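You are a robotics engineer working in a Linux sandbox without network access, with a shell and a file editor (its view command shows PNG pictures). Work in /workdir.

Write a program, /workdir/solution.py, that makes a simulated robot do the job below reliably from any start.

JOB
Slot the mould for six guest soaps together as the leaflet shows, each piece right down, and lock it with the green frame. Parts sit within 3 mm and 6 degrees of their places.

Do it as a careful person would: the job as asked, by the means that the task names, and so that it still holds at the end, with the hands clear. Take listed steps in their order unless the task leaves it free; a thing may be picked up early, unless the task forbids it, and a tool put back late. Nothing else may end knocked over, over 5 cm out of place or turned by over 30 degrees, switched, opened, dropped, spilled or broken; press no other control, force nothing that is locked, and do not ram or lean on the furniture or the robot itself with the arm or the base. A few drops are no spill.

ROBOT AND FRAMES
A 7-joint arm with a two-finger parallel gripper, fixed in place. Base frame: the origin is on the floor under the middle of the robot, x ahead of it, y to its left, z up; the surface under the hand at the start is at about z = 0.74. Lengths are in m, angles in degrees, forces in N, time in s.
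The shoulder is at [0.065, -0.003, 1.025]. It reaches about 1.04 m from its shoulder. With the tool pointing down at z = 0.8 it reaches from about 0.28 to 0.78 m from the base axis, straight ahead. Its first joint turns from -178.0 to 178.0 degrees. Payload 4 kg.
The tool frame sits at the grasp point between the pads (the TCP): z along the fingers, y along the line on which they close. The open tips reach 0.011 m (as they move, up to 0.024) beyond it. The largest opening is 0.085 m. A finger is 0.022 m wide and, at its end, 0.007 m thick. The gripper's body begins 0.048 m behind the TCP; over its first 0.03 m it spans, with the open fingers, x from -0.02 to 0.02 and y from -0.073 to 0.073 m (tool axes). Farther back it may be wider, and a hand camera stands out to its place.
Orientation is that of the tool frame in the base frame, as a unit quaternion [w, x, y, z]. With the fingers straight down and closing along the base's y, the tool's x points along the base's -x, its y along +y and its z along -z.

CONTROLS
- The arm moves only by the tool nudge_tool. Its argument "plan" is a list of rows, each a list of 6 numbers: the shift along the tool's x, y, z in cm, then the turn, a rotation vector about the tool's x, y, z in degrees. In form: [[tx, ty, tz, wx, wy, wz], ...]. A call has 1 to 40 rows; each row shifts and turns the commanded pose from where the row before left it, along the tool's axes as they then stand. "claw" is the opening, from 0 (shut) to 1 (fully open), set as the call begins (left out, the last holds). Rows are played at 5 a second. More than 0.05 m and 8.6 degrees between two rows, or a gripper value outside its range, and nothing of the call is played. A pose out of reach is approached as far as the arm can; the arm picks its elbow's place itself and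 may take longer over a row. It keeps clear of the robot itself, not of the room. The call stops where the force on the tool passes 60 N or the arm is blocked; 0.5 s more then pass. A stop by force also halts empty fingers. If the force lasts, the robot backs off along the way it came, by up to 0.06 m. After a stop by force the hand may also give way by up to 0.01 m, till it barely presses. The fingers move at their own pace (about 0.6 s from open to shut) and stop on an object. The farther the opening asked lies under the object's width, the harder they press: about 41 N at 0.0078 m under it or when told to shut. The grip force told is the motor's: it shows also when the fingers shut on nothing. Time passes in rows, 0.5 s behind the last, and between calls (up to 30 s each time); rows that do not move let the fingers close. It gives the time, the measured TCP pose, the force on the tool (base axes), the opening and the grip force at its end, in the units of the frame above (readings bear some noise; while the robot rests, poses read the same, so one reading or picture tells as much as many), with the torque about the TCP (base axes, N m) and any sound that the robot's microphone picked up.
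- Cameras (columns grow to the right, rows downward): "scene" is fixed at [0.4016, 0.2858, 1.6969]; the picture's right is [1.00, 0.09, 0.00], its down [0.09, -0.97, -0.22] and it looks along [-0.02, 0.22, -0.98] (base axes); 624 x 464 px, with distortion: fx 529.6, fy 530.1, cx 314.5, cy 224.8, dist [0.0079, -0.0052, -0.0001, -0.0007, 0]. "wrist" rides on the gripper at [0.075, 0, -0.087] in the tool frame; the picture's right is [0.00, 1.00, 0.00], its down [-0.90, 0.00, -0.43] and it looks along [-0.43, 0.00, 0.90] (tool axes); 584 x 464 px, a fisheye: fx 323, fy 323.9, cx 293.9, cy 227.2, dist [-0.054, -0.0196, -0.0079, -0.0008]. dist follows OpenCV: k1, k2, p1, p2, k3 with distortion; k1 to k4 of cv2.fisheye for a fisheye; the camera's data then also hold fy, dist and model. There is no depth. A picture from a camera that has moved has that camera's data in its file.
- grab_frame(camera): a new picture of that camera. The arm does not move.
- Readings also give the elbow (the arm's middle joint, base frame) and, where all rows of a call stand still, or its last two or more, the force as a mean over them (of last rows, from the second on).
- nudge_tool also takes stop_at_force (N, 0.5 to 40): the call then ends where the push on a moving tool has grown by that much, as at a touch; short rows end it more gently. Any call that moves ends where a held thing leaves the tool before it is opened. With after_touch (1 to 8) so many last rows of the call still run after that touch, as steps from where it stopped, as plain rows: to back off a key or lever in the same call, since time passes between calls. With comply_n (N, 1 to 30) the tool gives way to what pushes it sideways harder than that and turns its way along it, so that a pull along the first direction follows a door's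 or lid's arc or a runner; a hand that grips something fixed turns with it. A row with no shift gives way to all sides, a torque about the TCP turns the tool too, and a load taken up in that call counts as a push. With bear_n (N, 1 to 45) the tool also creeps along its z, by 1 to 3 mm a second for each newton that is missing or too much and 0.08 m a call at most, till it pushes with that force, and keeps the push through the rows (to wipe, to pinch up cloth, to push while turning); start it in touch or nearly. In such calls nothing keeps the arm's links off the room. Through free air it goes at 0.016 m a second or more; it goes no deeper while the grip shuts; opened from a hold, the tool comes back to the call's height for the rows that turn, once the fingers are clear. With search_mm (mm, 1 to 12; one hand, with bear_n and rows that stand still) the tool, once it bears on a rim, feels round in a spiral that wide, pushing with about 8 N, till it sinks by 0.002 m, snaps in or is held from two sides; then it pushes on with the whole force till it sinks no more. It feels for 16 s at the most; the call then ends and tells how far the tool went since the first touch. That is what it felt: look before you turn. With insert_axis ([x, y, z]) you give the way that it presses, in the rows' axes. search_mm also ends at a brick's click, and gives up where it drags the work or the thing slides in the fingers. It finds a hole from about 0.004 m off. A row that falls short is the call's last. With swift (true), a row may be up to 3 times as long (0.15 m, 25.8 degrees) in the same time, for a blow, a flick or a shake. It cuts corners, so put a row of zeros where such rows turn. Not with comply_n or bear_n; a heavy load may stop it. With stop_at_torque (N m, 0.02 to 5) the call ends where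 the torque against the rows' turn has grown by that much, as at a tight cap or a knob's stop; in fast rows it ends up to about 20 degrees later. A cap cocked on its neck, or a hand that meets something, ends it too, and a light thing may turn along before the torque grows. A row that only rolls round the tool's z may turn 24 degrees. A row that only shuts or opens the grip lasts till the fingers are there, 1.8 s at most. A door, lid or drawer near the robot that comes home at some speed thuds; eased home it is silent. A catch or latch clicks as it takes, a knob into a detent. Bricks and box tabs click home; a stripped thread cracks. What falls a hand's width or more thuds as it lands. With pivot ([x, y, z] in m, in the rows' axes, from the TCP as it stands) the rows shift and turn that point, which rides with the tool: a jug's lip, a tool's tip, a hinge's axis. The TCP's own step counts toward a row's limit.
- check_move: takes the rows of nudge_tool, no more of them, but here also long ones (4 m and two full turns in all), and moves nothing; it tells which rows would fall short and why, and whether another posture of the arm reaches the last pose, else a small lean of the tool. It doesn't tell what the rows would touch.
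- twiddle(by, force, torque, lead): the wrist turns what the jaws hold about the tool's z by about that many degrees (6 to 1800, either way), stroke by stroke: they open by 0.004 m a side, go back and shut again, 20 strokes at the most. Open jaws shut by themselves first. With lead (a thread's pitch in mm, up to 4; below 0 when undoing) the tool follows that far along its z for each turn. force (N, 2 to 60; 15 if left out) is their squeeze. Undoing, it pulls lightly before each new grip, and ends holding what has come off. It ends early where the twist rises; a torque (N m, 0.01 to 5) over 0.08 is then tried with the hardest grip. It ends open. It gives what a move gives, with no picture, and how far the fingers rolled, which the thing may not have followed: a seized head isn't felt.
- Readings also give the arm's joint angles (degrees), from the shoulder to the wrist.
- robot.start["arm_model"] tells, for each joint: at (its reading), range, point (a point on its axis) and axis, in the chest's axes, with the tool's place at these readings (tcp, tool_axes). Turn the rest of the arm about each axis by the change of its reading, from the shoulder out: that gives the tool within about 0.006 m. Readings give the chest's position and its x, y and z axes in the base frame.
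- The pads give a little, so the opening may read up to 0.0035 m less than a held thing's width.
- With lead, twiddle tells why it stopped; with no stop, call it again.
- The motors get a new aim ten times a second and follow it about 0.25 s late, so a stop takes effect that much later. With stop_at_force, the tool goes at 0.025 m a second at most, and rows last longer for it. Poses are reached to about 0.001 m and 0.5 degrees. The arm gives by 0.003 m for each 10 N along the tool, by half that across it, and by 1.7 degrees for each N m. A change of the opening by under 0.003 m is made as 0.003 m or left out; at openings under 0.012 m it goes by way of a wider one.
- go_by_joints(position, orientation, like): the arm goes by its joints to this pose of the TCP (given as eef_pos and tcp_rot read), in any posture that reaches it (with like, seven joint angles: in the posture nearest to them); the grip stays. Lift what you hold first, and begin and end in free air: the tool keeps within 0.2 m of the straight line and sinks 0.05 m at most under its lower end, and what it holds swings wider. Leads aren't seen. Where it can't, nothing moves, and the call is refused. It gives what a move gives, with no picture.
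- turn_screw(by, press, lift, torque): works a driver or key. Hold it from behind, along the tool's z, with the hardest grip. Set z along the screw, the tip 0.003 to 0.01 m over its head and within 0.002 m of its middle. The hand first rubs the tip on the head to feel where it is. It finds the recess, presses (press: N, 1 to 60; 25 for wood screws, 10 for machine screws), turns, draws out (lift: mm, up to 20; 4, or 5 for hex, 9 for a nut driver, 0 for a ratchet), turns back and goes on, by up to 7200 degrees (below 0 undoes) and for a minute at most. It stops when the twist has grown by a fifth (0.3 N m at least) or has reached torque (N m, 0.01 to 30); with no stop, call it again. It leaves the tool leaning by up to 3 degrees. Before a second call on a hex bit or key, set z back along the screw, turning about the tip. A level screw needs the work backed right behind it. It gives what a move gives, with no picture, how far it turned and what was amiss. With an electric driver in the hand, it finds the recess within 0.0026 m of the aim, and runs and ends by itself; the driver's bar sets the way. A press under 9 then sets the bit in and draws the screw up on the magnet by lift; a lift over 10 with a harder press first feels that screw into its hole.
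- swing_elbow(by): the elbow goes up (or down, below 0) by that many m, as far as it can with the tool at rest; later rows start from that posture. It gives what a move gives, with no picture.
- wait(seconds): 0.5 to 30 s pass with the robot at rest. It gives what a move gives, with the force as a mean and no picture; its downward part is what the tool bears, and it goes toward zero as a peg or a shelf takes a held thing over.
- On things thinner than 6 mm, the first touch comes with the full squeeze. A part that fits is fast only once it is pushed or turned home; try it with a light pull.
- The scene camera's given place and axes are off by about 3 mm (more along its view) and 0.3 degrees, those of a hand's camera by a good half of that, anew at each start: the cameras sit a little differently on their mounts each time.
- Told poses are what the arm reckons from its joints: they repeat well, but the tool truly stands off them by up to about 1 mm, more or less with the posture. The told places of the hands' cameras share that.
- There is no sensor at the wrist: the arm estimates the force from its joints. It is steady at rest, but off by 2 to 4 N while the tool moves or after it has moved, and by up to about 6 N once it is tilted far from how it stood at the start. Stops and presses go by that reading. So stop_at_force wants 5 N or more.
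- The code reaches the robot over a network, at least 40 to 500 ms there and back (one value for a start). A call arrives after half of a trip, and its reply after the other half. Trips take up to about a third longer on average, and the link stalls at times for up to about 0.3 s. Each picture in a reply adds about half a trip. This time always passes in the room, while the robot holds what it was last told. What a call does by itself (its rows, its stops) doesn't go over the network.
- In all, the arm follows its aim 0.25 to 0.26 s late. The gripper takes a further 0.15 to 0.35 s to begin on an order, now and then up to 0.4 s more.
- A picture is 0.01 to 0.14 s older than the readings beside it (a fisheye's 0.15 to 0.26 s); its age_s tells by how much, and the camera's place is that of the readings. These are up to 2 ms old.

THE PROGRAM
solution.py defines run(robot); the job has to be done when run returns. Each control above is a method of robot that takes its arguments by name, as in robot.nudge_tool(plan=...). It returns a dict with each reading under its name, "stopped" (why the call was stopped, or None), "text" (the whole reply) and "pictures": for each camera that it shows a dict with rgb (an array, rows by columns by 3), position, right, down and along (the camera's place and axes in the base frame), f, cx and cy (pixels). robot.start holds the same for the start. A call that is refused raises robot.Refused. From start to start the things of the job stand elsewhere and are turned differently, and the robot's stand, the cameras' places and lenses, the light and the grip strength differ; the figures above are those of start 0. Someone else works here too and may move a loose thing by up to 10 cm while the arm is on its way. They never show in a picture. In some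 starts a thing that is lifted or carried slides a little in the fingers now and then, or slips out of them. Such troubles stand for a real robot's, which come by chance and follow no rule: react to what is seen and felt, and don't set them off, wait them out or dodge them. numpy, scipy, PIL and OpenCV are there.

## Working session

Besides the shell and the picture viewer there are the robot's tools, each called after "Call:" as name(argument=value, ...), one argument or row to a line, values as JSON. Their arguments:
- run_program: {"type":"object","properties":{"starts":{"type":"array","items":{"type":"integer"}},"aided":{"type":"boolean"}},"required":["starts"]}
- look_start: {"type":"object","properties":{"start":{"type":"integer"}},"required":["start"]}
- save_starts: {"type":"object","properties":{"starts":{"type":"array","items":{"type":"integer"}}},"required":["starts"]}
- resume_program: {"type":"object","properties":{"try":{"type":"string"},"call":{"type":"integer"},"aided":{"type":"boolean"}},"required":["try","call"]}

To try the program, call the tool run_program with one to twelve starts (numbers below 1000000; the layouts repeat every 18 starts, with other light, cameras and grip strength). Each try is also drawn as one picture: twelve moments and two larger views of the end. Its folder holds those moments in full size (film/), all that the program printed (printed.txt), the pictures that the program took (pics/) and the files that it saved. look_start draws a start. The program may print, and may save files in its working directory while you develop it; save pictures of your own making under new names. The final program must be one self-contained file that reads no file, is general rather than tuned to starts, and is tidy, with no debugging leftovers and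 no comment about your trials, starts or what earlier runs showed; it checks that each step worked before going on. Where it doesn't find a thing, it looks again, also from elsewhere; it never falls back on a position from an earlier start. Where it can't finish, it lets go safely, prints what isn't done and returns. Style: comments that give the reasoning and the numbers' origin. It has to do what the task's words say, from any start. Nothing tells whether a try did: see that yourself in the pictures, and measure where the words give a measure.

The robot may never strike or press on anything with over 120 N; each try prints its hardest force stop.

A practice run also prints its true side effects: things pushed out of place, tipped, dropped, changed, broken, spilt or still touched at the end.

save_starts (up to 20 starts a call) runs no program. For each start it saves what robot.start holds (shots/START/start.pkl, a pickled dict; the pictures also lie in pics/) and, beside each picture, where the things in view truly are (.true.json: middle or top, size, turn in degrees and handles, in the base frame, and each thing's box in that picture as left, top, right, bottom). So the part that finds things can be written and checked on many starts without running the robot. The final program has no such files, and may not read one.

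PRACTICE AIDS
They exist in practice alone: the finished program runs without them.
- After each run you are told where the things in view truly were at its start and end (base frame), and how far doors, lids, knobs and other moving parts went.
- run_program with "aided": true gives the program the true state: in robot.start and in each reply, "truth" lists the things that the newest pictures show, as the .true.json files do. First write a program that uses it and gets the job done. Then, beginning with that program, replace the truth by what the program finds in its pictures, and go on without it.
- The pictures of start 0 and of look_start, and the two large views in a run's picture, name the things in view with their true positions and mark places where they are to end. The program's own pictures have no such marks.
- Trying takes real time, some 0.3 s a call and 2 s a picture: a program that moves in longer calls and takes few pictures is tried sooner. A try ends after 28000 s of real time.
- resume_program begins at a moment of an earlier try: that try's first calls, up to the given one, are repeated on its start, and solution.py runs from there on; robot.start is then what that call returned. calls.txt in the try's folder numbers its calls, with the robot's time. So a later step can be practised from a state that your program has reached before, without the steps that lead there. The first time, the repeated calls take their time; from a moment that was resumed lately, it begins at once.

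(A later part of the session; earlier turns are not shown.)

Call:
run_program(
  starts=[13,4],
)

```text
start 13: the program ran to its end; ended at 147 s after 92 calls; force stops 0; side effects: soap side0 is still touched; picture: runs/014_start13/film.png
truly, at the start (base frame, m): mould base middle [0.441, 0.47, 0.748], turned -41.0 degrees; mould side middle [0.183, 0.581, 0.773], turned -135.0 degrees; mould side middle [0.214, 0.55, 0.773], turned -135.0 degrees; mould end middle [0.45, 0.228, 0.769], turned -45.0 degrees; mould end middle [0.536, 0.314, 0.769], turned -45.0 degrees; short divider middle [0.482, 0.195, 0.769], turned -45.0 degrees; short divider middle [0.568, 0.282, 0.769], turned -45.0 degrees; long divider middle [0.247, 0.517, 0.77], turned 45.0 degrees; clamping frame middle [0.311, 0.332, 0.757], turned 154.0 degrees
truly, at the end (base frame, m): mould base middle [0.441, 0.47, 0.748], turned -41.0 degrees; mould side middle [0.409, 0.433, 0.779], turned -41.0 degrees; mould side middle [0.473, 0.507, 0.775], turned 139.0 degrees; mould end middle [0.45, 0.228, 0.769], turned -45.0 degrees; mould end middle [0.536, 0.314, 0.769], turned -45.0 degrees; short divider middle [0.482, 0.195, 0.769], turned -45.0 degrees; short divider middle [0.568, 0.282, 0.769], turned -45.0 degrees; long divider middle [0.247, 0.517, 0.77], turned 45.0 degrees; clamping frame middle [0.311, 0.332, 0.757], turned 154.0 degrees; leaflet middle [0.588, 0.673, 0.873], turned -40.0 degrees; scrap tray middle [0.127, 0.735, 0.751], turned -45.0 degrees
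3, -2.1] spare 0.131 j3 -1.8
   spot side match 0.86 [ 0.   -0.46 -0.12 -0.47  0.03 -0.05] 
      [snap 16]
      landed [ 0.32 -0.17 -0.52 -0.34  0.02 -0.07] F [-0.2, 0.6, -0.6] spare 0.134 j3 -1.8
      landed [ 0.68  0.34  0.07  0.11 -0.16 -0.07] F [-0.7, 0.0, 1.4] spare 0.139 j3 -2.1
   width 0.0128 38.0 [0.0, -1.9, 1.6]
      landed [-0.1   0.69 -0.03  0.11 -0.16 -0.07] F [-0.8, 1.7, -1.5] spare 0.135 j3 -2.2
      landed [-0.61 -0.07  0.52  0.04 -0.11  0.24] F [0.1, -1.2, -0.1] spare 0.167 j3 -23.6
   held match 0.84 [ 0.54  0.21 -0.   -0.03 -0.36  0.08] w 0.0128 [0.02]
   settle base match 0.80 moved [ 0.31 -0.19 -0.46  0.01 -0.01 -0.03]
      [snap 17]
hover x 0.18 y [0.18 0.75] z [32.19 33.45] F [0.1, -1.2, -0.1] gate [0. 0. 0.]
      landed [-0.17 -0.28  0.78  0.07  0.13  0.23] F [-0.9, 0.6, -0.1] spare 0.171 j3 -22.4
   held match 0.83 [ 0.5   0.21  0.03 -0.04 -0.32  0.1 ] w 0.0128 [0.01]
   settle base match 0.77 moved [-0.37 -0.08 -0.03  0.02 -0.04  0.12]
      [snap 18]
above x 1.25 y [-0.06  0.97] z [ 9.93 14.78] F [-0.9, 0.6, -0.1] gate [0. 0. 0.]
      landed [ 0.4  -0.29 -0.68  0.05  0.12 -0.17] F [-1.5, -0.2, -0.9] spare 0.171 j3 -22.6
      landed [-0.87  0.41 -1.25 -0.08  0.41 -0.03] F [0.8, 1.6, 2.1] spare 0.172 j3 -22.6
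   held match 0.83 [ 0.51  0.22 -0.01 -0.03 -0.3   0.07] w 0.0128 [0.02]
   settle base match 0.78 moved [ 0.14  0.06  0.03 -0.   -0.03 -0.03]
      [snap 19]
PECK side [ 4.5 10. ] try 0 x 0.25 y [-0.15 -0.28] z [ 6.39 10.06] F [0.8, 1.6, 2.1] gate [0. 0. 0.]
      landed [-2.41  0.42 -1.35 -0.08  0.41  0.08] F [2.6, -0.3, 3.3] spare 0.171 j3 -22.5
      landed [-1.77  0.29 -2.02 -0.15 -0.05 -0.03] F [2.7, -1.8, 3.1] spare 0.172 j3 -23.2
   held match 0.84 [ 0.47  0.22  0.04 -0.04 -0.27  0.05] w 0.0128 [0.02]
   settle base match 0.81 moved [-0.15  0.09 -0.08 -0.01  0.01 -0.03]
      [snap 20]
PECK side [4.5 4.5] try 0 x 0.40 y [-0.19 -0.57] z [6.52 6.41] F [2.7, -1.8, 3.1] gate [0. 0. 0.]
      landed [-0.93  0.46 -1.66 -0.31  0.18 -0.19] F [1.5, 0.6, 2.8] spare 0.173 j3 -23.3
      landed [-0.93  0.46 -2.16 -0.31  0.18 -0.19] F [1.6, 0.8, 2.9] spare 0.173 j3 -23.3
      landed [-1.71  0.62 -4.76 -0.27  0.29 -0.19] F [2.8, -1.5, 8.1] spare 0.174 j3 -23.3
   held match 0.79 [-0.1   0.23  0.13 -0.04  0.6  -0.02] w 0.0128 [0.03]
   settle base match 0.78 moved [ 0.5  -0.18 -0.04  0.01  0.    0.01]
      [snap 21]
HOME x 0.13 y [-0.44 -0.68] z [5.53 1.24] F [2.8, -1.5, 8.1] gate [0. 0. 0.]
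Not done: a side did not go in

start 4: the program ran to its end; ended at 245 s after 160 calls; force stops 0; side effects: soap end1 is still touched; picture: runs/014_start4/film.png
truly, at the start (base frame, m): mould base middle [0.467, 0.366, 0.748], turned -49.0 degrees; mould side middle [0.218, 0.475, 0.773], turned -135.0 degrees; mould side middle [0.249, 0.444, 0.773], turned -135.0 degrees; mould end middle [0.485, 0.122, 0.769], turned -45.0 degrees; mould end middle [0.571, 0.208, 0.769], turned -45.0 degrees; short divider middle [0.518, 0.089, 0.769], turned -45.0 degrees; short divider middle [0.604, 0.176, 0.769], turned -45.0 degrees; long divider middle [0.282, 0.411, 0.77], turned 45.0 degrees; clamping frame middle [0.337, 0.212, 0.757], turned 120.0 degrees; scrap tray middle [0.162, 0.629, 0.751], turned -45.0 degrees; new wick middle [0.014, 0.566, 0.756], turned -45.0 degrees
truly, at the end (base frame, m): mould base middle [0.469, 0.368, 0.748], turned -49.0 degrees; mould side middle [0.432, 0.336, 0.775], turned -49.0 degrees; mould side middle [0.506, 0.4, 0.775], turned 131.0 degrees; mould end middle [0.485, 0.122, 0.769], turned -45.0 degrees; mould end middle [0.522, 0.297, 0.825], turned -49.0 degrees; short divider middle [0.518, 0.089, 0.769], turned -45.0 degrees; short divider middle [0.604, 0.176, 0.769], turned -45.0 degrees; long divider middle [0.282, 0.411, 0.77], turned 45.0 degrees; clamping frame middle [0.337, 0.212, 0.757], turned 120.0 degrees; leaflet middle [0.649, 0.493, 0.873], turned -38.0 degrees
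0.03 -0.19]
      landed [ 0.84 -0.2  -1.44 -0.07 -0.19  0.13] F [-0.6, 0.4, 4.3] spare 0.174 j3 20.6
      landed [ 0.58 -0.1   0.07 -0.05  0.23 -0.17] F [-0.1, 0.6, 0.5] spare 0.173 j3 20.5
      landed [ 1.14  0.21 -3.33 -0.08 -0.02 -0.17] F [-0.1, 0.8, 6.9] spare 0.174 j3 20.4
   SLID? 0.51 0.60 [ 0.17 -0.01  1.47  0.   -0.43 -0.04]
   held match 0.51 [ 0.34  0.15  0.01 -0.    0.08 -0.11] w 0.0079 [-0.06]
   settle base match 0.92 moved [-0.02 -0.1   0.1  -0.02  0.01 -0.08]
      [snap 33]
PECK end [43.5 49. ] try 6 x 0.93 y [1.66 1.13] z [46.58 52.12] F [-0.1, 0.8, 6.9] gate [-0.6   0.15 -0.21]
      landed [ 0.69  0.24 -1.33 -0.01  0.12 -0.17] F [0.2, 0.9, 4.2] spare 0.173 j3 20.4
      landed [0.85 0.12 0.49 0.   0.1  0.28] F [0.8, 1.2, -0.2] spare 0.172 j3 20.5
      landed [ 1.64 -0.3  -2.8  -0.03 -0.16  0.18] F [-0.2, 1.1, 5.4] spare 0.174 j3 20.5
   SLID? 0.50 0.54 [ 2.    0.04 -0.45 -0.   -2.04  0.08]
   held match 0.50 [ 0.47  0.16  0.02 -0.    0.11 -0.13] w 0.0079 [0.]
   settle base match 0.86 moved [-0.19  0.02  0.08  0.01  0.01  0.07]
      [snap 34]
PECK end [43.5 49. ] try 7 x 1.28 y [-1.01 -0.71] z [46.27 51.9 ] F [-0.2, 1.1, 5.4] gate [-0.29  0.06 -0.27]
      landed [ 0.77 -0.24 -1.01 -0.03 -0.16  0.18] F [0.3, 1.2, 4.3] spare 0.173 j3 20.4
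      landed [ 0.54  0.34  0.87 -0.09  0.1   0.32] F [0.3, 1.3, -0.6] spare 0.173 j3 20.4
      landed [ 1.38  0.49 -2.82 -0.01 -0.11  0.21] F [0.8, 1.2, 5.1] spare 0.174 j3 20.4
   SLID? 0.49 0.53 [-0.11 -0.    1.59  0.   -0.15 -0.05]
   held match 0.49 [ 0.41  0.15  0.02 -0.    0.1  -0.11] w 0.0079 [-0.06]
   settle base match 0.90 moved [ 0.    0.05 -0.04  0.01 -0.04  0.03]
      [snap 35]
PECK end [43.5 49. ] try 8 x 0.30 y [-0.19  0.27] z [46.28 51.92] F [0.8, 1.2, 5.1] gate [-0.51 -0.05 -0.16]
      landed [ 0.92  0.38 -0.92 -0.16 -0.05  0.21] F [1.8, 0.5, 3.7] spare 0.174 j3 20.4
      landed [ 0.73 -0.34  0.78 -0.03  0.14  0.43] F [0.7, 1.1, 0.1] spare 0.173 j3 20.4
      landed [ 1.56 -0.19 -2.61 -0.06 -0.11  0.32] F [0.7, 0.4, 6.7] spare 0.174 j3 20.3
   SLID? 0.50 0.52 [ 1.24 -0.    0.53  0.   -1.37 -0.02]
   held match 0.50 [ 0.44  0.15  0.02 -0.    0.1  -0.1 ] w 0.0079 [-0.03]
   settle base match 0.89 moved [ 0.02 -0.07  0.09 -0.01 -0.01  0.01]
      [snap 36]
PECK end [43.5 49. ] try 9 x 0.54 y [-0.1   0.33] z [46.11 51.8 ] F [0.7, 0.4, 6.7] gate [-0.39 -0.02 -0.19]
      landed [ 1.05 -0.08 -0.62 -0.1  -0.01  0.32] F [1.1, 0.4, 4.0] spare 0.173 j3 20.2
Not done: a end did not go in
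```

```bash
cd /workdir; ls; ls dev runs; cat dev/build.sh; cat dev/p1_model.py
```

```text
__pycache__
dev
pics
runs
shots
solution.py
start0
dev:
ba.py
base_lib.py
build.sh
dbg.py
exp.py
geo.py
p1_model.py
p2_vision.py
p3_arm.py
p4_job.py
t1.py
t2.py
t3.py
t4.py
v.py

runs:
002_start9
003_start9
004_start9
005_start9
006_start9
007_start9
008_start0
009_start13
010_start13
011_start13
012_start13
013_start13
014_start13
014_start4
#!/bin/bash
cd /workdir
if [ "$1" = final ]; then cat dev/p0_head.py dev/p1_model.py dev/p2_vision.py dev/p3_arm.py dev/p4_job.py | grep -v '#DBG' > solution.py
else cat dev/p1_model.py dev/p2_vision.py dev/p3_arm.py dev/dbg.py dev/p4_job.py > solution.py; fi
python3 -m py_compile solution.py && wc -l solution.py
import cv2
import numpy as np
from scipy.spatial import cKDTree
from scipy.spatial.transform import Rotation

MM = 0.001
DEG = np.pi / 180
TABLE_Z = 0.74


# ---------------------------------------------------------------- poses

def pose(x=0.0, y=0.0, z=0.0, yaw=0.0, pitch=0.0, roll=0.0):
    """A 4x4 pose from metres and degrees."""
    T = np.eye(4)
    T[:3, :3] = Rotation.from_euler("ZYX", [yaw, pitch, roll], degrees=True).as_matrix()
    T[:3, 3] = x, y, z
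    return T


def twist(v):
    """A 4x4 pose from a shift and a rotation vector."""
    T = np.eye(4)
    T[:3, :3] = Rotation.from_rotvec(v[3:]).as_matrix()
    T[:3, 3] = v[:3]
    return T


def gap(A, B):
    """Shift and rotation vector that lead from pose A to pose B, in A's axes."""
    D = inv(A) @ B
    return np.r_[D[:3, 3], Rotation.from_matrix(D[:3, :3]).as_rotvec()]


def inv(T):
    return np.linalg.inv(T)


def apply(T, points):
    return points @ T[:3, :3].T + T[:3, 3]


def heading(T):
    return np.degrees(np.arctan2(T[1, 0], T[0, 0]))


def wrap(degrees):
    return (degrees + 180.0) % 360.0 - 180.0


def raised(T, dz):
    return pose(z=dz) @ T


def spread(x, y, z, roll, pitch, yaw):
    """Standard deviations of a pose, given in mm and degrees."""
    return np.array([x * MM, y * MM, z * MM, roll * DEG, pitch * DEG, yaw * DEG])


# ---------------------------------------------------------------- the parts

def inside(points, boxes):
    return ((points[:, None] > boxes[:, 0]) & (points[:, None] < boxes[:, 1])).all(2).any(1)


def hidden(eye, points, boxes):
    """Which points have one of the boxes between them and the eye."""
    ray = points - eye
    ray = np.where(np.abs(ray) < 1e-9, 1e-9, ray)[:, None]
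    a = (boxes[:, 0] + 0.02 * MM - eye) / ray
    b = (boxes[:, 1] - 0.02 * MM - eye) / ray
    enter, leave = np.minimum(a, b).max(2), np.maximum(a, b).min(2)
    return ((enter < leave) & (enter < 1) & (leave > 0)).any(1)


class Shape:
    """A union of boxes (x0, x1, y0, y1, z0, z1 in mm), with points strewn along its outer edges.

    The origin lies in the middle of the underside; x runs along the part, z points up.
    """

    def __init__(self, name, hue, boxes):
        self.name, self.hue = name, hue
        self.boxes = np.sort(np.reshape(boxes, (-1, 3, 2)), axis=2).transpose(0, 2, 1) * MM
        self.low, self.high = self.boxes[:, 0].min(0), self.boxes[:, 1].max(0)
        self.corners = np.array([[[box[i, 0], box[j, 1], box[k, 2]] for i, j, k in np.ndindex(2, 2, 2)]
                                 for box in self.boxes])
        points, ways, outs = [], [], []
        for low, high in self.boxes:
            for along in range(3):
                b, c = np.eye(3)[(along + 1) % 3], np.eye(3)[(along + 2) % 3]
                length = high[along] - low[along]
                # Short edges get closer points: they alone fix a plate along its length.
                count = int(np.clip(length / (1.0 * MM), 2, max(8, length / (3.0 * MM))))
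                margin = min(1.0 * MM, 0.35 * length)
                steps = np.linspace(margin, length - margin, count)[:, None] * np.eye(3)[along]
                for corner in (0 * b, b, c, b + c):
                    line = low + corner * (high - low) + steps
                    # Round an outer edge, exactly one of the four quarters is solid.
                    solid = sum(inside(line + (i * b + j * c) * 0.05 * MM, self.boxes).astype(int)
                                for i in (1, -1) for j in (1, -1))
                    points.append(line[solid == 1])
                    ways += [np.eye(3)[along]] * len(points[-1])
                    outs += [2 * corner - b - c] * len(points[-1])
        self.points, self.ways, self.outs = np.vstack(points), np.array(ways), np.array(outs)


def both(make):
    return make(1) + make(-1)


def rails(half_length, channels):
    return [(-half_length, half_length, y + s * half, y + s * (half + 5), 6, 18)
            for y, half in channels for s in (1, -1)]


# Hues are log(red / green) and log(blue / green), which shade and exposure hardly change.
BLUE, BROWN, TAN = (-0.20, 0.13), (0.37, -0.32), (0.26, -0.49)
RED, WHITE, GREEN = (0.72, -0.27), (0.03, -0.07), (-0.46, -0.32)

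BASE = Shape("base", BROWN, [(-109.8, 109.8, -67.8, 67.8, 0, 8), (-100.8, 100.8, -41.8, 41.8, 8, 16)]
             + both(lambda s: [(-109.8, 109.8, s * 51.1, s * 67.8, 8, 16),
                               (s * 100.8, s * 109.8, -51.1, 51.1, 8, 16)]))
SIDE = Shape("side", TAN, [(-99.8, 99.8, -3.85, 0.85, 0, 55), (-99.8, 99.8, -8.9, -3.85, 39, 45),
                      (-26.3, 26.3, 0.85, 3.85, 0, 55)]
             + both(lambda s: [(s * 31.7, s * 84.3, 0.85, 3.85, 0, 55),
                               (s * 93.7, s * 99.8, 0.85, 3.85, 0, 55)]))
END = Shape("end", RED, [(-44.7, 44.7, -3.8, 3.8, 0, 47)])
SHORT = Shape("short divider", WHITE, [(-44.7, 44.7, -1.95, 1.95, 0, 23)]
              + both(lambda s: [(s * 2.7, s * 44.7, -1.95, 1.95, 23, 47)]))
LONG = Shape("long divider", WHITE, [(-84.2, 84.2, -1.95, 1.95, 24.5, 47), (-26.2, 26.2, -1.95, 1.95, 0, 24.5)]
             + both(lambda s: [(s * 31.7, s * 84.2, -1.95, 1.95, 0, 24.5)]))
FRAME = Shape("frame", GREEN, both(lambda s: [(-110.7, 110.7, s * 51.5, s * 60.8, 0, 12),
                                       (s * 101.1, s * 110.7, -51.5, 51.5, 0, 12),
                                       (s * 101.1, s * 110.7, -16, 16, 12, 34)]))
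LONG_RACK = Shape("rack of the long parts", TAN, [(-80, 80, -60, 60, 0, 6)]
                  + rails(80, [(-44, 5), (0, 5), (44, 3)]))
SHORT_RACK = Shape("rack of the short parts", TAN, [(-105, 105, -36, 36, 0, 6)]
                   + rails(105, [(-23, 5), (23, 3)]))


class Body:
    """A thing with a pose, relative to its parent: another body, HAND, or None for the room."""

    def __init__(self, shape, local, parent=None):
        self.shape, self.local, self.parent = shape, local, parent

    def world(self, tool=None):
        if self.parent is None:
            return self.local
        if self.parent is HAND:
            return tool @ self.local
        return self.parent.world(tool) @ self.local

    def chain(self):
        return [self] + (self.parent.chain() if isinstance(self.parent, Body) else [])

    def held(self):
        return self.chain()[-1].parent is HAND


HAND = "hand"
```

```bash
cd /workdir; cat dev/p2_vision.py
```

```text
# ---------------------------------------------------------------- seeing

# The hand camera's told place in the tool frame; its view leans 25.5 degrees towards the fingers.
CAMERA = pose(0.075, 0, -0.087, pitch=-25.5) @ pose(yaw=90)


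def finger_reach(opening):
    """How far the tips stand beyond the TCP: 24 mm shut, 11 mm open, on the links' arc."""
    return 0.024 - 0.013 * (opening / 0.085) ** 2


def hand_boxes(opening):
    """Generous boxes round the fingers, their links and the gripper's body, in the tool frame."""
    y, tip = opening / 2 / MM, finger_reach(opening) / MM + 1.5
    boxes = [(-22, 22, -45, 45, -140, -56), (-38, 38, -45, 45, -140, -67)] + both(lambda s: [
        (-13, 13, s * (y + 0.5), s * (y + 16), tip - 40, tip),
        (-20, 20, s * (y + 3), s * (y + 19), -90, tip - 48),
        (-20, 20, s * (y + 6), s * 75, -90, tip - 53)])
    return np.sort(np.reshape(boxes, (-1, 3, 2)), axis=2).transpose(0, 2, 1) * MM


def hues(rgb):
    logs = np.log(rgb + 0.02)
    return logs[..., [0, 2]] - logs[..., 1:2]


class View:
    """One picture with its camera."""

    def __init__(self, picture, opening=0.085):
        self.lens = picture
        self.rgb = np.asarray(picture["rgb"], np.float32) / 255
        self.on_hand = picture.get("model") == "fisheye"
        self.opening = opening
        self.told = np.eye(4)
        axes = np.c_[picture["right"], picture["down"], picture["along"]]
        self.told[:3, :3] = Rotation.from_matrix(axes).as_matrix()
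        self.told[:3, 3] = picture["position"]
        self.tool = self.told @ inv(CAMERA) if self.on_hand else None
        # Blur mixes light, not grey levels: only with the gamma undone does an edge stay in its place.
        self.light = cv2.GaussianBlur(self.rgb ** 2.2, (0, 0), 0.6)
        # The table top, by far the largest blue thing, tells the camera's colour cast.
        every = hues(self.rgb[::3, ::3][self.rgb[::3, ::3, 2] > 0.3])
        blueness = every[:, 1] - every[:, 0]
        table = every[(blueness > 0.6 * np.percentile(blueness, 90)) & (every[:, 1] > 0)]
        self.cast = np.median(table, axis=0) - BLUE if len(table) > 500 else np.zeros(2)

    def project(self, points):
        """Pixels of points given in the camera's axes."""
        lens, k = self.lens, self.lens["dist"]
        x, y, z = points.T
        if self.on_hand:
            r = np.hypot(x, y) + 1e-12
            a = np.arctan2(r, z)
            scale = a * (1 + k[0] * a ** 2 + k[1] * a ** 4 + k[2] * a ** 6 + k[3] * a ** 8) / r
            u, v = x * scale, y * scale
        else:
            x, y = x / np.maximum(z, 1e-3), y / np.maximum(z, 1e-3)
            r2 = np.minimum(x * x + y * y, 2.0)
            scale = 1 + k[0] * r2 + k[1] * r2 ** 2 + k[4] * r2 ** 3
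            u = x * scale + 2 * k[2] * x * y + k[3] * (r2 + 2 * x * x)
            v = y * scale + 2 * k[3] * x * y + k[2] * (r2 + 2 * y * y)
        return np.c_[lens["f"] * u + lens["cx"], lens["fy"] * v + lens["cy"]]

    def covers(self, points, pixels):
        """Which points fall within the picture; the fisheye's round field ends at about 57 degrees."""
        rows, columns = self.rgb.shape[:2]
        ahead = points[:, 2] > np.cos(57 * DEG) * np.linalg.norm(points, axis=1)
        return ahead & (pixels > 3).all(1) & (pixels < [columns - 4, rows - 4]).all(1)

    def likeness(self, rgb, hue, width):
        """How near these colours are to a hue, from 0 to 1."""
        return np.exp(-0.5 * ((hues(rgb) - self.cast - hue) ** 2).sum(-1) / width ** 2)

    def edges(self, outline, radius):
        """Offsets along the outline's normals, in quarter pixels, and at each the slope of the light and
        the contrast in grey levels. An edge with another hue on its inner side counts for less."""
        steps = np.arange(-radius - 2, radius + 2.01, 0.25)
        across = outline.pixels[:, None] + steps[:, None] * outline.normals[:, None]
        along = np.c_[-outline.normals[:, 1], outline.normals[:, 0]][:, None]
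        light = np.maximum(np.mean([cv2.remap(self.light, (across + side * along).astype(np.float32), None,
                                              cv2.INTER_CUBIC, borderMode=cv2.BORDER_REPLICATE)
                                    for side in (-1, 0, 1)], axis=0), 0)
        grey = light ** (1 / 2.2)
        slope = np.linalg.norm(light[:, 9:-3] - light[:, 3:-9], axis=2)
        contrast = 255 * np.linalg.norm(grey[:, 9:-3] - grey[:, 3:-9], axis=2) / 1.5
        own = self.likeness(grey[:, :-12], outline.body.shape.hue, 0.2)
        return steps[6:-6], slope, contrast, 0.15 + 0.85 * own

    def nearest_edges(self, outline, radius):
        """For each point: the offset in pixels to the most likely edge, and how sure that edge is (0 to 1)."""
        steps, slope, contrast, own = self.edges(outline, radius)
        peak = np.zeros(slope.shape, bool)
        peak[:, 2:-2] = (slope[:, 2:-2] >= slope[:, 1:-3]) & (slope[:, 2:-2] > slope[:, 3:-1])
        merit = peak * contrast * own * np.exp(-0.5 * (steps / radius) ** 2)
        row, best = np.arange(len(merit)), np.clip(merit.argmax(1), 2, len(steps) - 3)
        a, b, c = slope[row, best - 2], slope[row, best], slope[row, best + 2]
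        offset = steps[best] + 0.5 * np.clip(0.5 * (a - c) / np.minimum(a - 2 * b + c, -1e-9), -1, 1)
        # Grain alone gives a contrast of about 2 grey levels.
        sure = np.clip((contrast[row, best] - 2) / 8, 0, 1) * np.minimum(2 * own[row, best], 1)
        return offset, sure * (merit.max(1) > 0)


class Outline:
    """The edge points of one body that a view should show."""

    def __init__(self, body, index, view, camera):
        self.body, self.ways = body, body.shape.ways[index]
        place = inv(camera) @ body.world(view.tool)
        self.points = apply(place, body.shape.points[index])
        self.pixels = view.project(self.points)
        slopes = np.stack([(view.project(self.points + 1e-6 * e) - self.pixels) / 1e-6 for e in np.eye(3)], 2)
        tangents = np.einsum("nij,nj->ni", slopes, self.ways @ place[:3, :3].T)
        length = np.linalg.norm(tangents, axis=1) + 1e-9
        self.normals = np.c_[-tangents[:, 1], tangents[:, 0]] / length[:, None]
        self.pull = np.einsum("ni,nij->nj", self.normals, slopes)
        # Normals point away from the body; swell is how many pixels an edge moves as the body grows.
        swell = (self.pull * (body.shape.outs[index] @ place[:3, :3].T)).sum(1)
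        sign = np.where(swell < 0, -1, 1)[:, None]
        self.normals, self.pull, self.swell = self.normals * sign, self.pull * sign, np.abs(swell)
        # An edge seen end-on tells nothing, and one on the underside is blurred by its own shadow.
        self.weight = np.clip(length / np.linalg.norm(self.pull, axis=1) / 0.5, 0, 1) ** 2
        if not body.held():
            self.weight *= np.where(body.shape.points[index, 2] < 0.1 * MM, 0.2, 1)
        # The camera lies in the plane of a held plate, so only edges across the plate tell how it has slid.
        self.blind = np.zeros((len(index), 6), bool)
        if body.held() and body.shape is not FRAME:
            self.blind[:, [0, 2, 4]] = self.ways[:, 1:2] == 0

    def jacobian(self, frame):
        """Pixels that the points move along their normals per twist of a frame (given in camera axes)."""
        pull = self.pull @ frame[:3, :3]
        return np.c_[pull, np.cross(apply(inv(frame), self.points), pull)] * ~self.blind


class Scene:
    """What is known of the things, and the fitting of their edges to pictures."""

    def __init__(self):
        self.bodies = []
        self.mount = np.zeros(6)

    def camera(self, view):
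        return view.told @ twist(self.mount) if view.on_hand else view.told

    def present(self, view):
        return [b for b in self.bodies if view.on_hand or not b.held()]

    def visible(self, view, camera, points):
        """Which points of the room are in the picture and behind neither the hand nor a known thing."""
        seen = apply(inv(camera), points)
        index = np.flatnonzero(view.covers(seen, view.project(seen)))
        screens = [(b.world(view.tool), b.shape.boxes) for b in self.present(view)]
        if view.on_hand:
            screens.append((view.tool, hand_boxes(view.opening)))
        for place, boxes in screens:
            back = inv(place)
            eye, there = apply(back, camera[:3, 3]), apply(back, points[index])
            hull = np.array([[boxes[:, 0].min(0), boxes[:, 1].max(0)]])
            near = np.flatnonzero(hidden(eye, there, hull))
            index = np.delete(index, near[hidden(eye, there[near], boxes)])
        return index

    def outlines(self, view, camera):
        found = []
        for body in self.present(view):
            index = self.visible(view, camera, apply(body.world(view.tool), body.shape.points))
            if len(index):
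                found.append(Outline(body, index, view, camera))
        if found:
            # Two edges less than 3 pixels apart merge in the blur and pull each other off.
            every = np.vstack([o.pixels for o in found])
            tree = cKDTree(every)
            for o in found:
                distance, other = tree.query(o.pixels, k=12, distance_upper_bound=5)
                apart = every[np.minimum(other, len(every) - 1)] - o.pixels[:, None]
                across = np.abs(np.einsum("nkj,nj->nk", apart, o.normals))
                along = np.sqrt(np.maximum((apart ** 2).sum(2) - across ** 2, 0))
                crowded = ((distance < 5) & (across > 0.5) & (across < 3) & (along > 1.5)).any(1)
                o.weight = o.weight * np.where(crowded, 0.5 if o.body.held() else 0.1, 1)
        return found

    def fit(self, views, free, radii=(4, 3, 2, 1.5, 1.5), mount=None, slack=None):
        """Move the free bodies till their edges lie on those of the pictures.

        free maps a body to its spread, or to (spread, expected pose). With mount, the hand camera's
        seat is fitted too; with slack, each picture may have been taken that far from where it is told.
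        """
        bodies = list(free)
        sigma = [free[b][0] if isinstance(free[b], tuple) else free[b] for b in bodies]
        expected = [free[b][1] if isinstance(free[b], tuple) else b.local for b in bodies]
        fixed = np.full(6, 1e-9)
        sigma += [fixed if mount is None else mount] + [fixed if slack is None else slack] * len(views)
        # Blur makes a body look a little fatter or thinner. That must not pass for its being nearer or
        # farther, so each body has a swell as a further unknown.
        stiffness = np.r_[np.concatenate(sigma), np.full(len(bodies), 0.15 * MM)] ** -2.0
        slips = np.zeros((len(views), 6))
        seat = 6 * len(bodies)
        for radius in radii:
            off = np.concatenate([gap(e, b.local) for e, b in zip(expected, bodies)]
                                 + [self.mount * (mount is not None), slips.ravel(), np.zeros(len(bodies))])
            normal, pull = np.diag(stiffness), -stiffness * off
            for n, view in enumerate(views):
                shift = view.tool @ twist(slips[n]) @ inv(view.tool) if view.on_hand else np.eye(4)
                camera = shift @ self.camera(view)
                for o in self.outlines(view, camera):
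                    movers = [b for b in o.body.chain() if b in free]
                    if not movers:
                        continue
                    offset, sure = view.nearest_edges(o, radius)
                    # Edge places are good to about half a pixel; faint and far-off ones count less.
                    weight = o.weight * sure ** 2 / (1 + (offset / (0.3 * radius)) ** 2) / 0.5 ** 2
                    J = np.zeros((len(offset), len(off)))
                    for b in movers:
                        at = 6 * bodies.index(b)
                        J[:, at:at + 6] = o.jacobian(inv(camera) @ b.world(view.tool))
                    J[:, bodies.index(movers[0]) - len(bodies)] = o.swell
                    if view.on_hand:
                        J[:, seat:seat + 6] = -o.jacobian(np.eye(4))
                        J[:, seat + 6 * n + 6:seat + 6 * n + 12] = -o.jacobian(inv(CAMERA))
                    normal += J.T @ (J * weight[:, None])
                    pull += J.T @ (weight * offset)
            step = np.linalg.solve(normal, pull)
            self.swells = step[-len(bodies):] * 1e3  #DBG
            step = step[:-len(bodies)].reshape(-1, 6)
            for b, s in zip(bodies, step):
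                b.local = b.local @ twist(s)
            self.mount = self.mount + step[len(bodies)]
            slips += step[len(bodies) + 1:]
        return slips

    def match(self, view, bodies):
        """The share of these bodies' edges that the picture shows within a pixel.

        A thing that was shifted along its length still matches with its long edges, so the edges that
        run along and across are counted apart and the worse share is told.
        """
        hits, due = np.zeros(2), np.zeros(2)
        for o in self.outlines(view, self.camera(view)):
            if o.body in bodies:
                offset, sure = view.nearest_edges(o, 2)
                hit = (np.abs(offset) < 1) * sure
                kinds = o.ways[:, :2] * o.weight[:, None]
                hits, due = hits + hit @ kinds, due + kinds.sum(0)
        overall = hits.sum() / max(due.sum(), 10)
        return ((hits + 2 * overall) / (due + 2)).min()

    def search(self, view, body, limits):
        """Try all poses of a body (with what it carries) within limits, in three of its six ways."""
        camera = self.camera(view)
        mine = [o for o in self.outlines(view, camera) if body in o.body.chain()]
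        if not mine:
            return
        ways = np.flatnonzero(limits)
        J = np.vstack([o.jacobian(inv(camera) @ body.world(view.tool))[:, ways] for o in mine])
        # Edges across the body are few, but they alone tell where it is along its length.
        weight = np.concatenate([o.weight * (2 - o.ways[:, 0]) for o in mine])
        radius = int(np.clip((np.abs(J) @ limits[ways]).max(), 4, 60))
        found = [view.edges(o, radius) for o in mine]
        steps = found[0][0]
        merit = weight[:, None] * np.vstack([np.tanh(contrast / 15) * own for _, _, contrast, own in found])
        # The grid is so fine that most points move by 1.5 pixels at the most from node to node.
        counts = np.clip(np.percentile(np.abs(J), 97, axis=0) * limits[ways] / 1.5, 1, 16).astype(int)
        grid = np.stack(np.meshgrid(*[np.linspace(-1, 1, 2 * c + 1) for c in counts]), -1).reshape(-1, len(ways))
        # Among poses that look alike, the one nearest to the present one wins.
        score = -np.linalg.norm(grid, axis=1)
        grid = (grid * limits[ways]).astype(np.float32)
        for j, m in zip(J.astype(np.float32), merit):
            score += m[np.clip(np.rint((grid @ j - steps[0]) * 4).astype(int), 0, len(steps) - 1)]
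        body.local = body.local @ twist(np.eye(6)[:, ways] @ grid[score.argmax()])

    def sweep(self, view, body, count=3):
        """The few flat poses at which the picture's colours look most like the body with all it carries."""
        camera, cell = self.camera(view), 3 * MM
        middle = camera[:3, 3] + camera[:3, 2] * (TABLE_Z - camera[2, 3]) / min(camera[2, 2], -0.5)
        steps = np.arange(-0.6, 0.6, cell)
        grid = np.stack(np.meshgrid(middle[0] + steps, middle[1] + steps), -1)
        flat = pose(*body.local[:2, 3], yaw=heading(body.local))
        layers = {}
        for part in self.bodies:
            if body in part.chain():
                corners = apply(inv(flat) @ part.world(), part.shape.corners)
                top = round(float(corners[..., 2].max(1).min()), 3)
                layers.setdefault((part.shape.hue, top), []).extend(corners[..., :2])
        charts = []
        for hue, top in layers:
            seen = apply(inv(camera), np.c_[grid.reshape(-1, 2), np.full(len(steps) ** 2, top)])
            pixels = view.project(seen)
            pixels = np.where(view.covers(seen, pixels)[:, None], pixels, -9).reshape(grid.shape)
            charts.append(cv2.remap(view.likeness(view.rgb, hue, 0.13).astype(np.float32),
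                                    pixels.astype(np.float32), None, cv2.INTER_LINEAR))
        best, yaws = np.full(grid.shape[:2], -np.inf), np.zeros(grid.shape[:2])
        for yaw in range(0, 360, 6):
            score = 0
            for chart, outlines in zip(charts, layers.values()):
                # The hue counts for a pose inside the outline, and against it in a band 12 mm wide round it.
                mask = np.zeros((99, 99), np.float32)
                for corners in outlines:
                    hull = cv2.convexHull(np.int32((corners @ pose(yaw=yaw)[:2, :2].T / cell + 49) * 16))
                    cv2.fillConvexPoly(mask, hull, 1, shift=4)
                band = cv2.dilate(mask, cv2.getStructuringElement(cv2.MORPH_ELLIPSE, (9, 9))) - mask
                score = score + cv2.filter2D(chart, -1, mask / mask.sum() - band / band.sum()) / len(charts)
            yaws[score > best] = yaw
            best = np.maximum(best, score)
        found = []
        for _ in range(count):
            at = np.unravel_index(best.argmax(), best.shape)
            found.append((best[at], pose(*grid[at], yaw=yaws[at]) @ inv(flat) @ body.local))
            best[np.linalg.norm(grid - grid[at], axis=2) < 0.04] = -np.inf
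        return found
```

```bash
cd /workdir; cat dev/p3_arm.py dev/dbg.py dev/v.py
```

```text
# ---------------------------------------------------------------- moving

FLIP = pose(roll=180)          # a tool that points down, in the axes of an upright thing
TRAVEL_Z = TABLE_Z + 0.145     # the mould's 63 mm, the 55 mm of a held side, and the 25 mm that it may slide
STILL = [0.0] * 6


class Arm:
    """Absolute tool poses on top of nudge_tool, whose rows add up from the last commanded pose."""

    def __init__(self, robot):
        self.robot = robot
        self.reading = robot.start
        self.seen = None
        self.aim = self.tool
        model = robot.start["arm_model"]
        points = np.array(model["point"])
        self.shoulder = np.array(robot.start["chest position"]) + [points[0, 0], points[0, 1], points[1, 2]]
        self.span = np.linalg.norm(points[3] - points[1]) + np.linalg.norm(points[5] - points[3])
        self.hand_length = np.linalg.norm(np.array(model["tcp"]) - points[5])

    @property
    def tool(self):
        """The tool's pose; a hand picture tells its turn ten times finer than the readings do."""
        if self.seen is not None:
            return self.seen
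        w, x, y, z = self.reading["tcp_rot"]
        T = pose(*self.reading["eef_pos"])
        T[:3, :3] = Rotation.from_quat([x, y, z, w]).as_matrix()
        return T

    @property
    def opening(self):
        return self.reading["width"]

    def look(self, camera="wrist"):
        # A picture is up to 0.26 s old and the arm creeps on for a moment, so let it come to rest first.
        self.robot.wait(seconds=0.5)
        view = View(self.robot.grab_frame(camera=camera)["pictures"][camera], self.opening)
        if view.on_hand:
            self.seen = view.tool
        return view

    def wrist(self, T):
        return apply(T, np.array([0, 0, -self.hand_length])) - self.shoulder

    def spare(self, T):
        """How much longer the arm is than this pose needs."""
        return self.span - np.linalg.norm(self.wrist(T))

    def swivel(self, T):
        """The last joint's angle at this pose with the elbow straight up; it ends at 175 degrees."""
        x, y, _ = self.wrist(T)
        return wrap(heading(T) - np.degrees(np.arctan2(y, x)))

    def play(self, rows, **options):
        """Play rows; tells whether they ran to their end."""
        for first in range(0, len(rows), 40):
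            plan = rows[first:first + 40]
            self.reading, self.seen = self.robot.nudge_tool(plan=plan, **options), None
            if self.reading["stopped"] or "out of reach" in self.reading["text"]:
                say("   stopped:", self.reading["stopped"], self.reading["wrist_force"], [l for l in self.reading["text"].split("\n") if "reach" in l], self.reading["joint angles"])  #DBG
                self.aim = self.tool
                return False
            for row in plan:
                self.aim = self.aim @ twist(np.r_[np.divide(row[:3], 100), np.multiply(row[3:], DEG)])
        return True

    def move(self, *poses, step=0.04, turn=7.0, **options):
        """Go through these poses in straight lines, by at most step and turn a row."""
        rows, here = [], self.aim
        for goal in poses:
            start, way = here, gap(here, goal)
            count = int(max(1, np.ceil(np.linalg.norm(way[:3]) / step),
                            np.ceil(np.linalg.norm(way[3:]) / DEG / turn)))
            for k in range(1, count + 1):
                there = start @ twist(way * k / count)
                row = gap(here, there)
                rows.append([float(v) for v in np.r_[row[:3] * 100, row[3:] / DEG]])
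                here = there
        done = self.play(rows + [STILL], **options)
        say("      landed", mmdeg(gap(self.aim, self.tool)), "F", self.reading["wrist_force"], "spare %.3f" % self.spare(self.aim), "j3", self.reading["joint angles"][2])  #DBG
        return done

    def grip(self, opening):
        self.play([STILL], claw=float(np.clip(opening / 0.085, 0, 1)))

    def straighten(self):
        """Bring the arm into its plain posture, elbow up, in which every joint has room on both sides."""
        x, y, _ = self.wrist(self.tool)
        for swing, radius in ((0, 0.45), (0, 0.38), (20, 0.45), (-20, 0.45), (0, 0.52)):
            bearing = np.arctan2(y, x) / DEG + swing
            goal = pose(*self.shoulder[:2], TABLE_Z + 0.33, yaw=bearing) @ pose(x=radius, yaw=90) @ FLIP
            try:
                self.reading = self.robot.go_by_joints(
                    position=goal[:3, 3].tolist(), like=[bearing, 20, 0, 80, 0, 80, 90],
                    orientation=np.roll(Rotation.from_matrix(goal[:3, :3]).as_quat(), 1).tolist())
            except self.robot.Refused as refusal:
                say("refused", refusal)  #DBG
                continue
            self.seen = None
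            self.aim = self.tool
            say("straightened", self.reading["joint angles"], self.reading["clock"], self.reading["stopped"])  #DBG
            if self.reading["joint angles"][1] > 0 and abs(self.reading["joint angles"][2]) < 20:
                return

    def within_reach(self, T):
        """The pose, drawn in towards the shoulder as far as it must be to leave the elbow a little bent."""
        wrist = self.wrist(T)
        radius, most = np.hypot(*wrist[:2]), np.sqrt(max((self.span - 0.008) ** 2 - wrist[2] ** 2, 0.01))
        return pose(*(wrist[:2] * min(0, most / radius - 1))) @ T

    def travel(self, goal, pivot=np.eye(4), **options):
        """Up, across and down to a pose, turning the way round that keeps the last joint off its end.

        The pivot, a pose in the tool frame, goes across in a straight line.
        """
        here = self.aim
        height = max(TRAVEL_Z, here[2, 3], goal[2, 3])
        first, last = raised(here, height - here[2, 3]) @ pivot, raised(goal, height - goal[2, 3]) @ pivot
        swivel, joint = self.swivel(here), self.reading["joint angles"][6]
        if abs(swivel - joint) > 180:
            swivel += 360 * np.sign(joint - swivel)
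        orbit = wrap(heading(goal) - self.swivel(goal) - heading(here) + self.swivel(here))
        turn = self.swivel(goal) - swivel + orbit
        lean = Rotation.from_matrix((inv(pose(yaw=turn) @ here) @ goal)[:3, :3]).as_rotvec()
        count = int(max(1, np.ceil(np.linalg.norm(last[:3, 3] - first[:3, 3]) / 0.03), np.ceil(abs(turn) / 6.5)))
        poses = []
        for share in np.linspace(0, 1, count + 1):
            T = pose(yaw=turn * share) @ here @ twist(np.r_[0, 0, 0, lean * share]) @ pivot
            T[:3, 3] = first[:3, 3] + share * (last[:3, 3] - first[:3, 3])
            poses.append(self.within_reach(T @ inv(pivot)))
        done = self.move(*poses, self.within_reach(goal), step=0.04, turn=8.0, **options)
        self.trim()
        return done

    def trim(self):
        """In free air, learn from where the tool landed.

        The arm lands in steps of about a millimetre, so only half of a small miss is taken for real.
        """
        miss = gap(self.aim, self.tool)
        small = np.linalg.norm(miss[:3]) < 1.3 * MM and np.linalg.norm(miss[3:]) < 0.7 * DEG
        self.aim = self.aim @ twist(miss * (0.5 if small else 1))
import json,pickle,glob,os
np.set_printoptions(suppress=True,precision=2,linewidth=160)
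def mmdeg(v): return np.r_[v[:3]*1e3,np.degrees(v[3:])]
def load_view(path,opening=0.085):
    d=json.load(open(path[:-4]+'.json')); d={k:(np.array(v) if isinstance(v,list) else v) for k,v in d.items()}
    d['rgb']=cv2.imread(path)[:,:,::-1]; return View(d,opening)
def overlay(sc,view,k=2):
    vis=cv2.resize((view.rgb[:,:,::-1]*255).astype('u1'),None,fx=k,fy=k,interpolation=cv2.INTER_CUBIC)
    for o in sc.outlines(view,sc.camera(view)):
        off,c=view.nearest_edges(o,2)
        for a,f,cc,w in zip(o.pixels,off,c,o.weight):
            col=(255,80,0) if w<0.15 else (0,255,255) if cc<.5 else (0,255,0) if abs(f)<0.7 else (0,0,255)
            cv2.circle(vis,tuple(np.round(((a+0.5)*k-0.5)*8).astype(int)),8,col,-1,cv2.LINE_AA,3)
    return vis
def say(*a): print(*a)
SNAP=[0]
def snap(job,view,tag):
    SNAP[0]+=1
    d=dict(lens={k:v for k,v in view.lens.items()},opening=view.opening,mount=job.scene.mount,tag=tag,
           bodies=[(b.shape.name,b.local,None if b.parent is None else 'hand' if b.parent is HAND else job.scene.bodies.index(b.parent)) for b in job.scene.bodies])
    d['lens']['rgb']=cv2.imencode('.png',np.asarray(view.lens['rgb']))[1].tobytes()
    pickle.dump(d,open('snap%03d.pkl'%SNAP[0],'wb')); print('      [snap %d]'%SNAP[0])
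def unsnap(path):
    d=pickle.load(open(path,'rb')); d['lens']['rgb']=cv2.imdecode(np.frombuffer(d['lens']['rgb'],'u1'),1)
    sc=Scene(); sc.mount=d['mount']; sh={s.name:s for s in (BASE,SIDE,END,SHORT,LONG,FRAME,LONG_RACK,SHORT_RACK)}
    sc.bodies=[Body(sh[n],l) for n,l,p in d['bodies']]
    for b,(n,l,p) in zip(sc.bodies,d['bodies']): b.parent=None if p is None else HAND if p=='hand' else sc.bodies[p]
    return sc,View(d['lens'],d['opening'])
def vs_truth(job,piece): return ''
import sys
for f in ('p1_model','p2_vision','dbg'): exec(open(f'/workdir/dev/{f}.py').read())
run=glob.glob(f'/workdir/runs/{int(sys.argv[1]):03d}_*')[0]
k=float(sys.argv[2]); ims=[]
crop=[int(c) for c in os.environ.get('CROP','0,584,0,464').split(',')]
for n in sys.argv[3:]:
    raw=n.endswith('r'); n=int(n.rstrip('r'))
    sc,v=unsnap((glob.glob(f'{run}/snap{n:03d}.pkl')+glob.glob(f'{run}/*/snap{n:03d}.pkl'))[0])
    if raw: sc.bodies=[]
    im=overlay(sc,v,k)[int(crop[2]*k):int(crop[3]*k),int(crop[0]*k):int(crop[1]*k)]
    ims.append(cv2.putText(im.copy(),str(n),(5,25),0,.8,(255,255,255),2))
c=int(os.environ.get('COLS',len(ims)))
while len(ims)%c: ims.append(ims[0]*0)
cv2.imwrite('/workdir/pics/a.png',np.vstack([np.hstack(ims[i:i+c]) for i in range(0,len(ims),c)]))
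```

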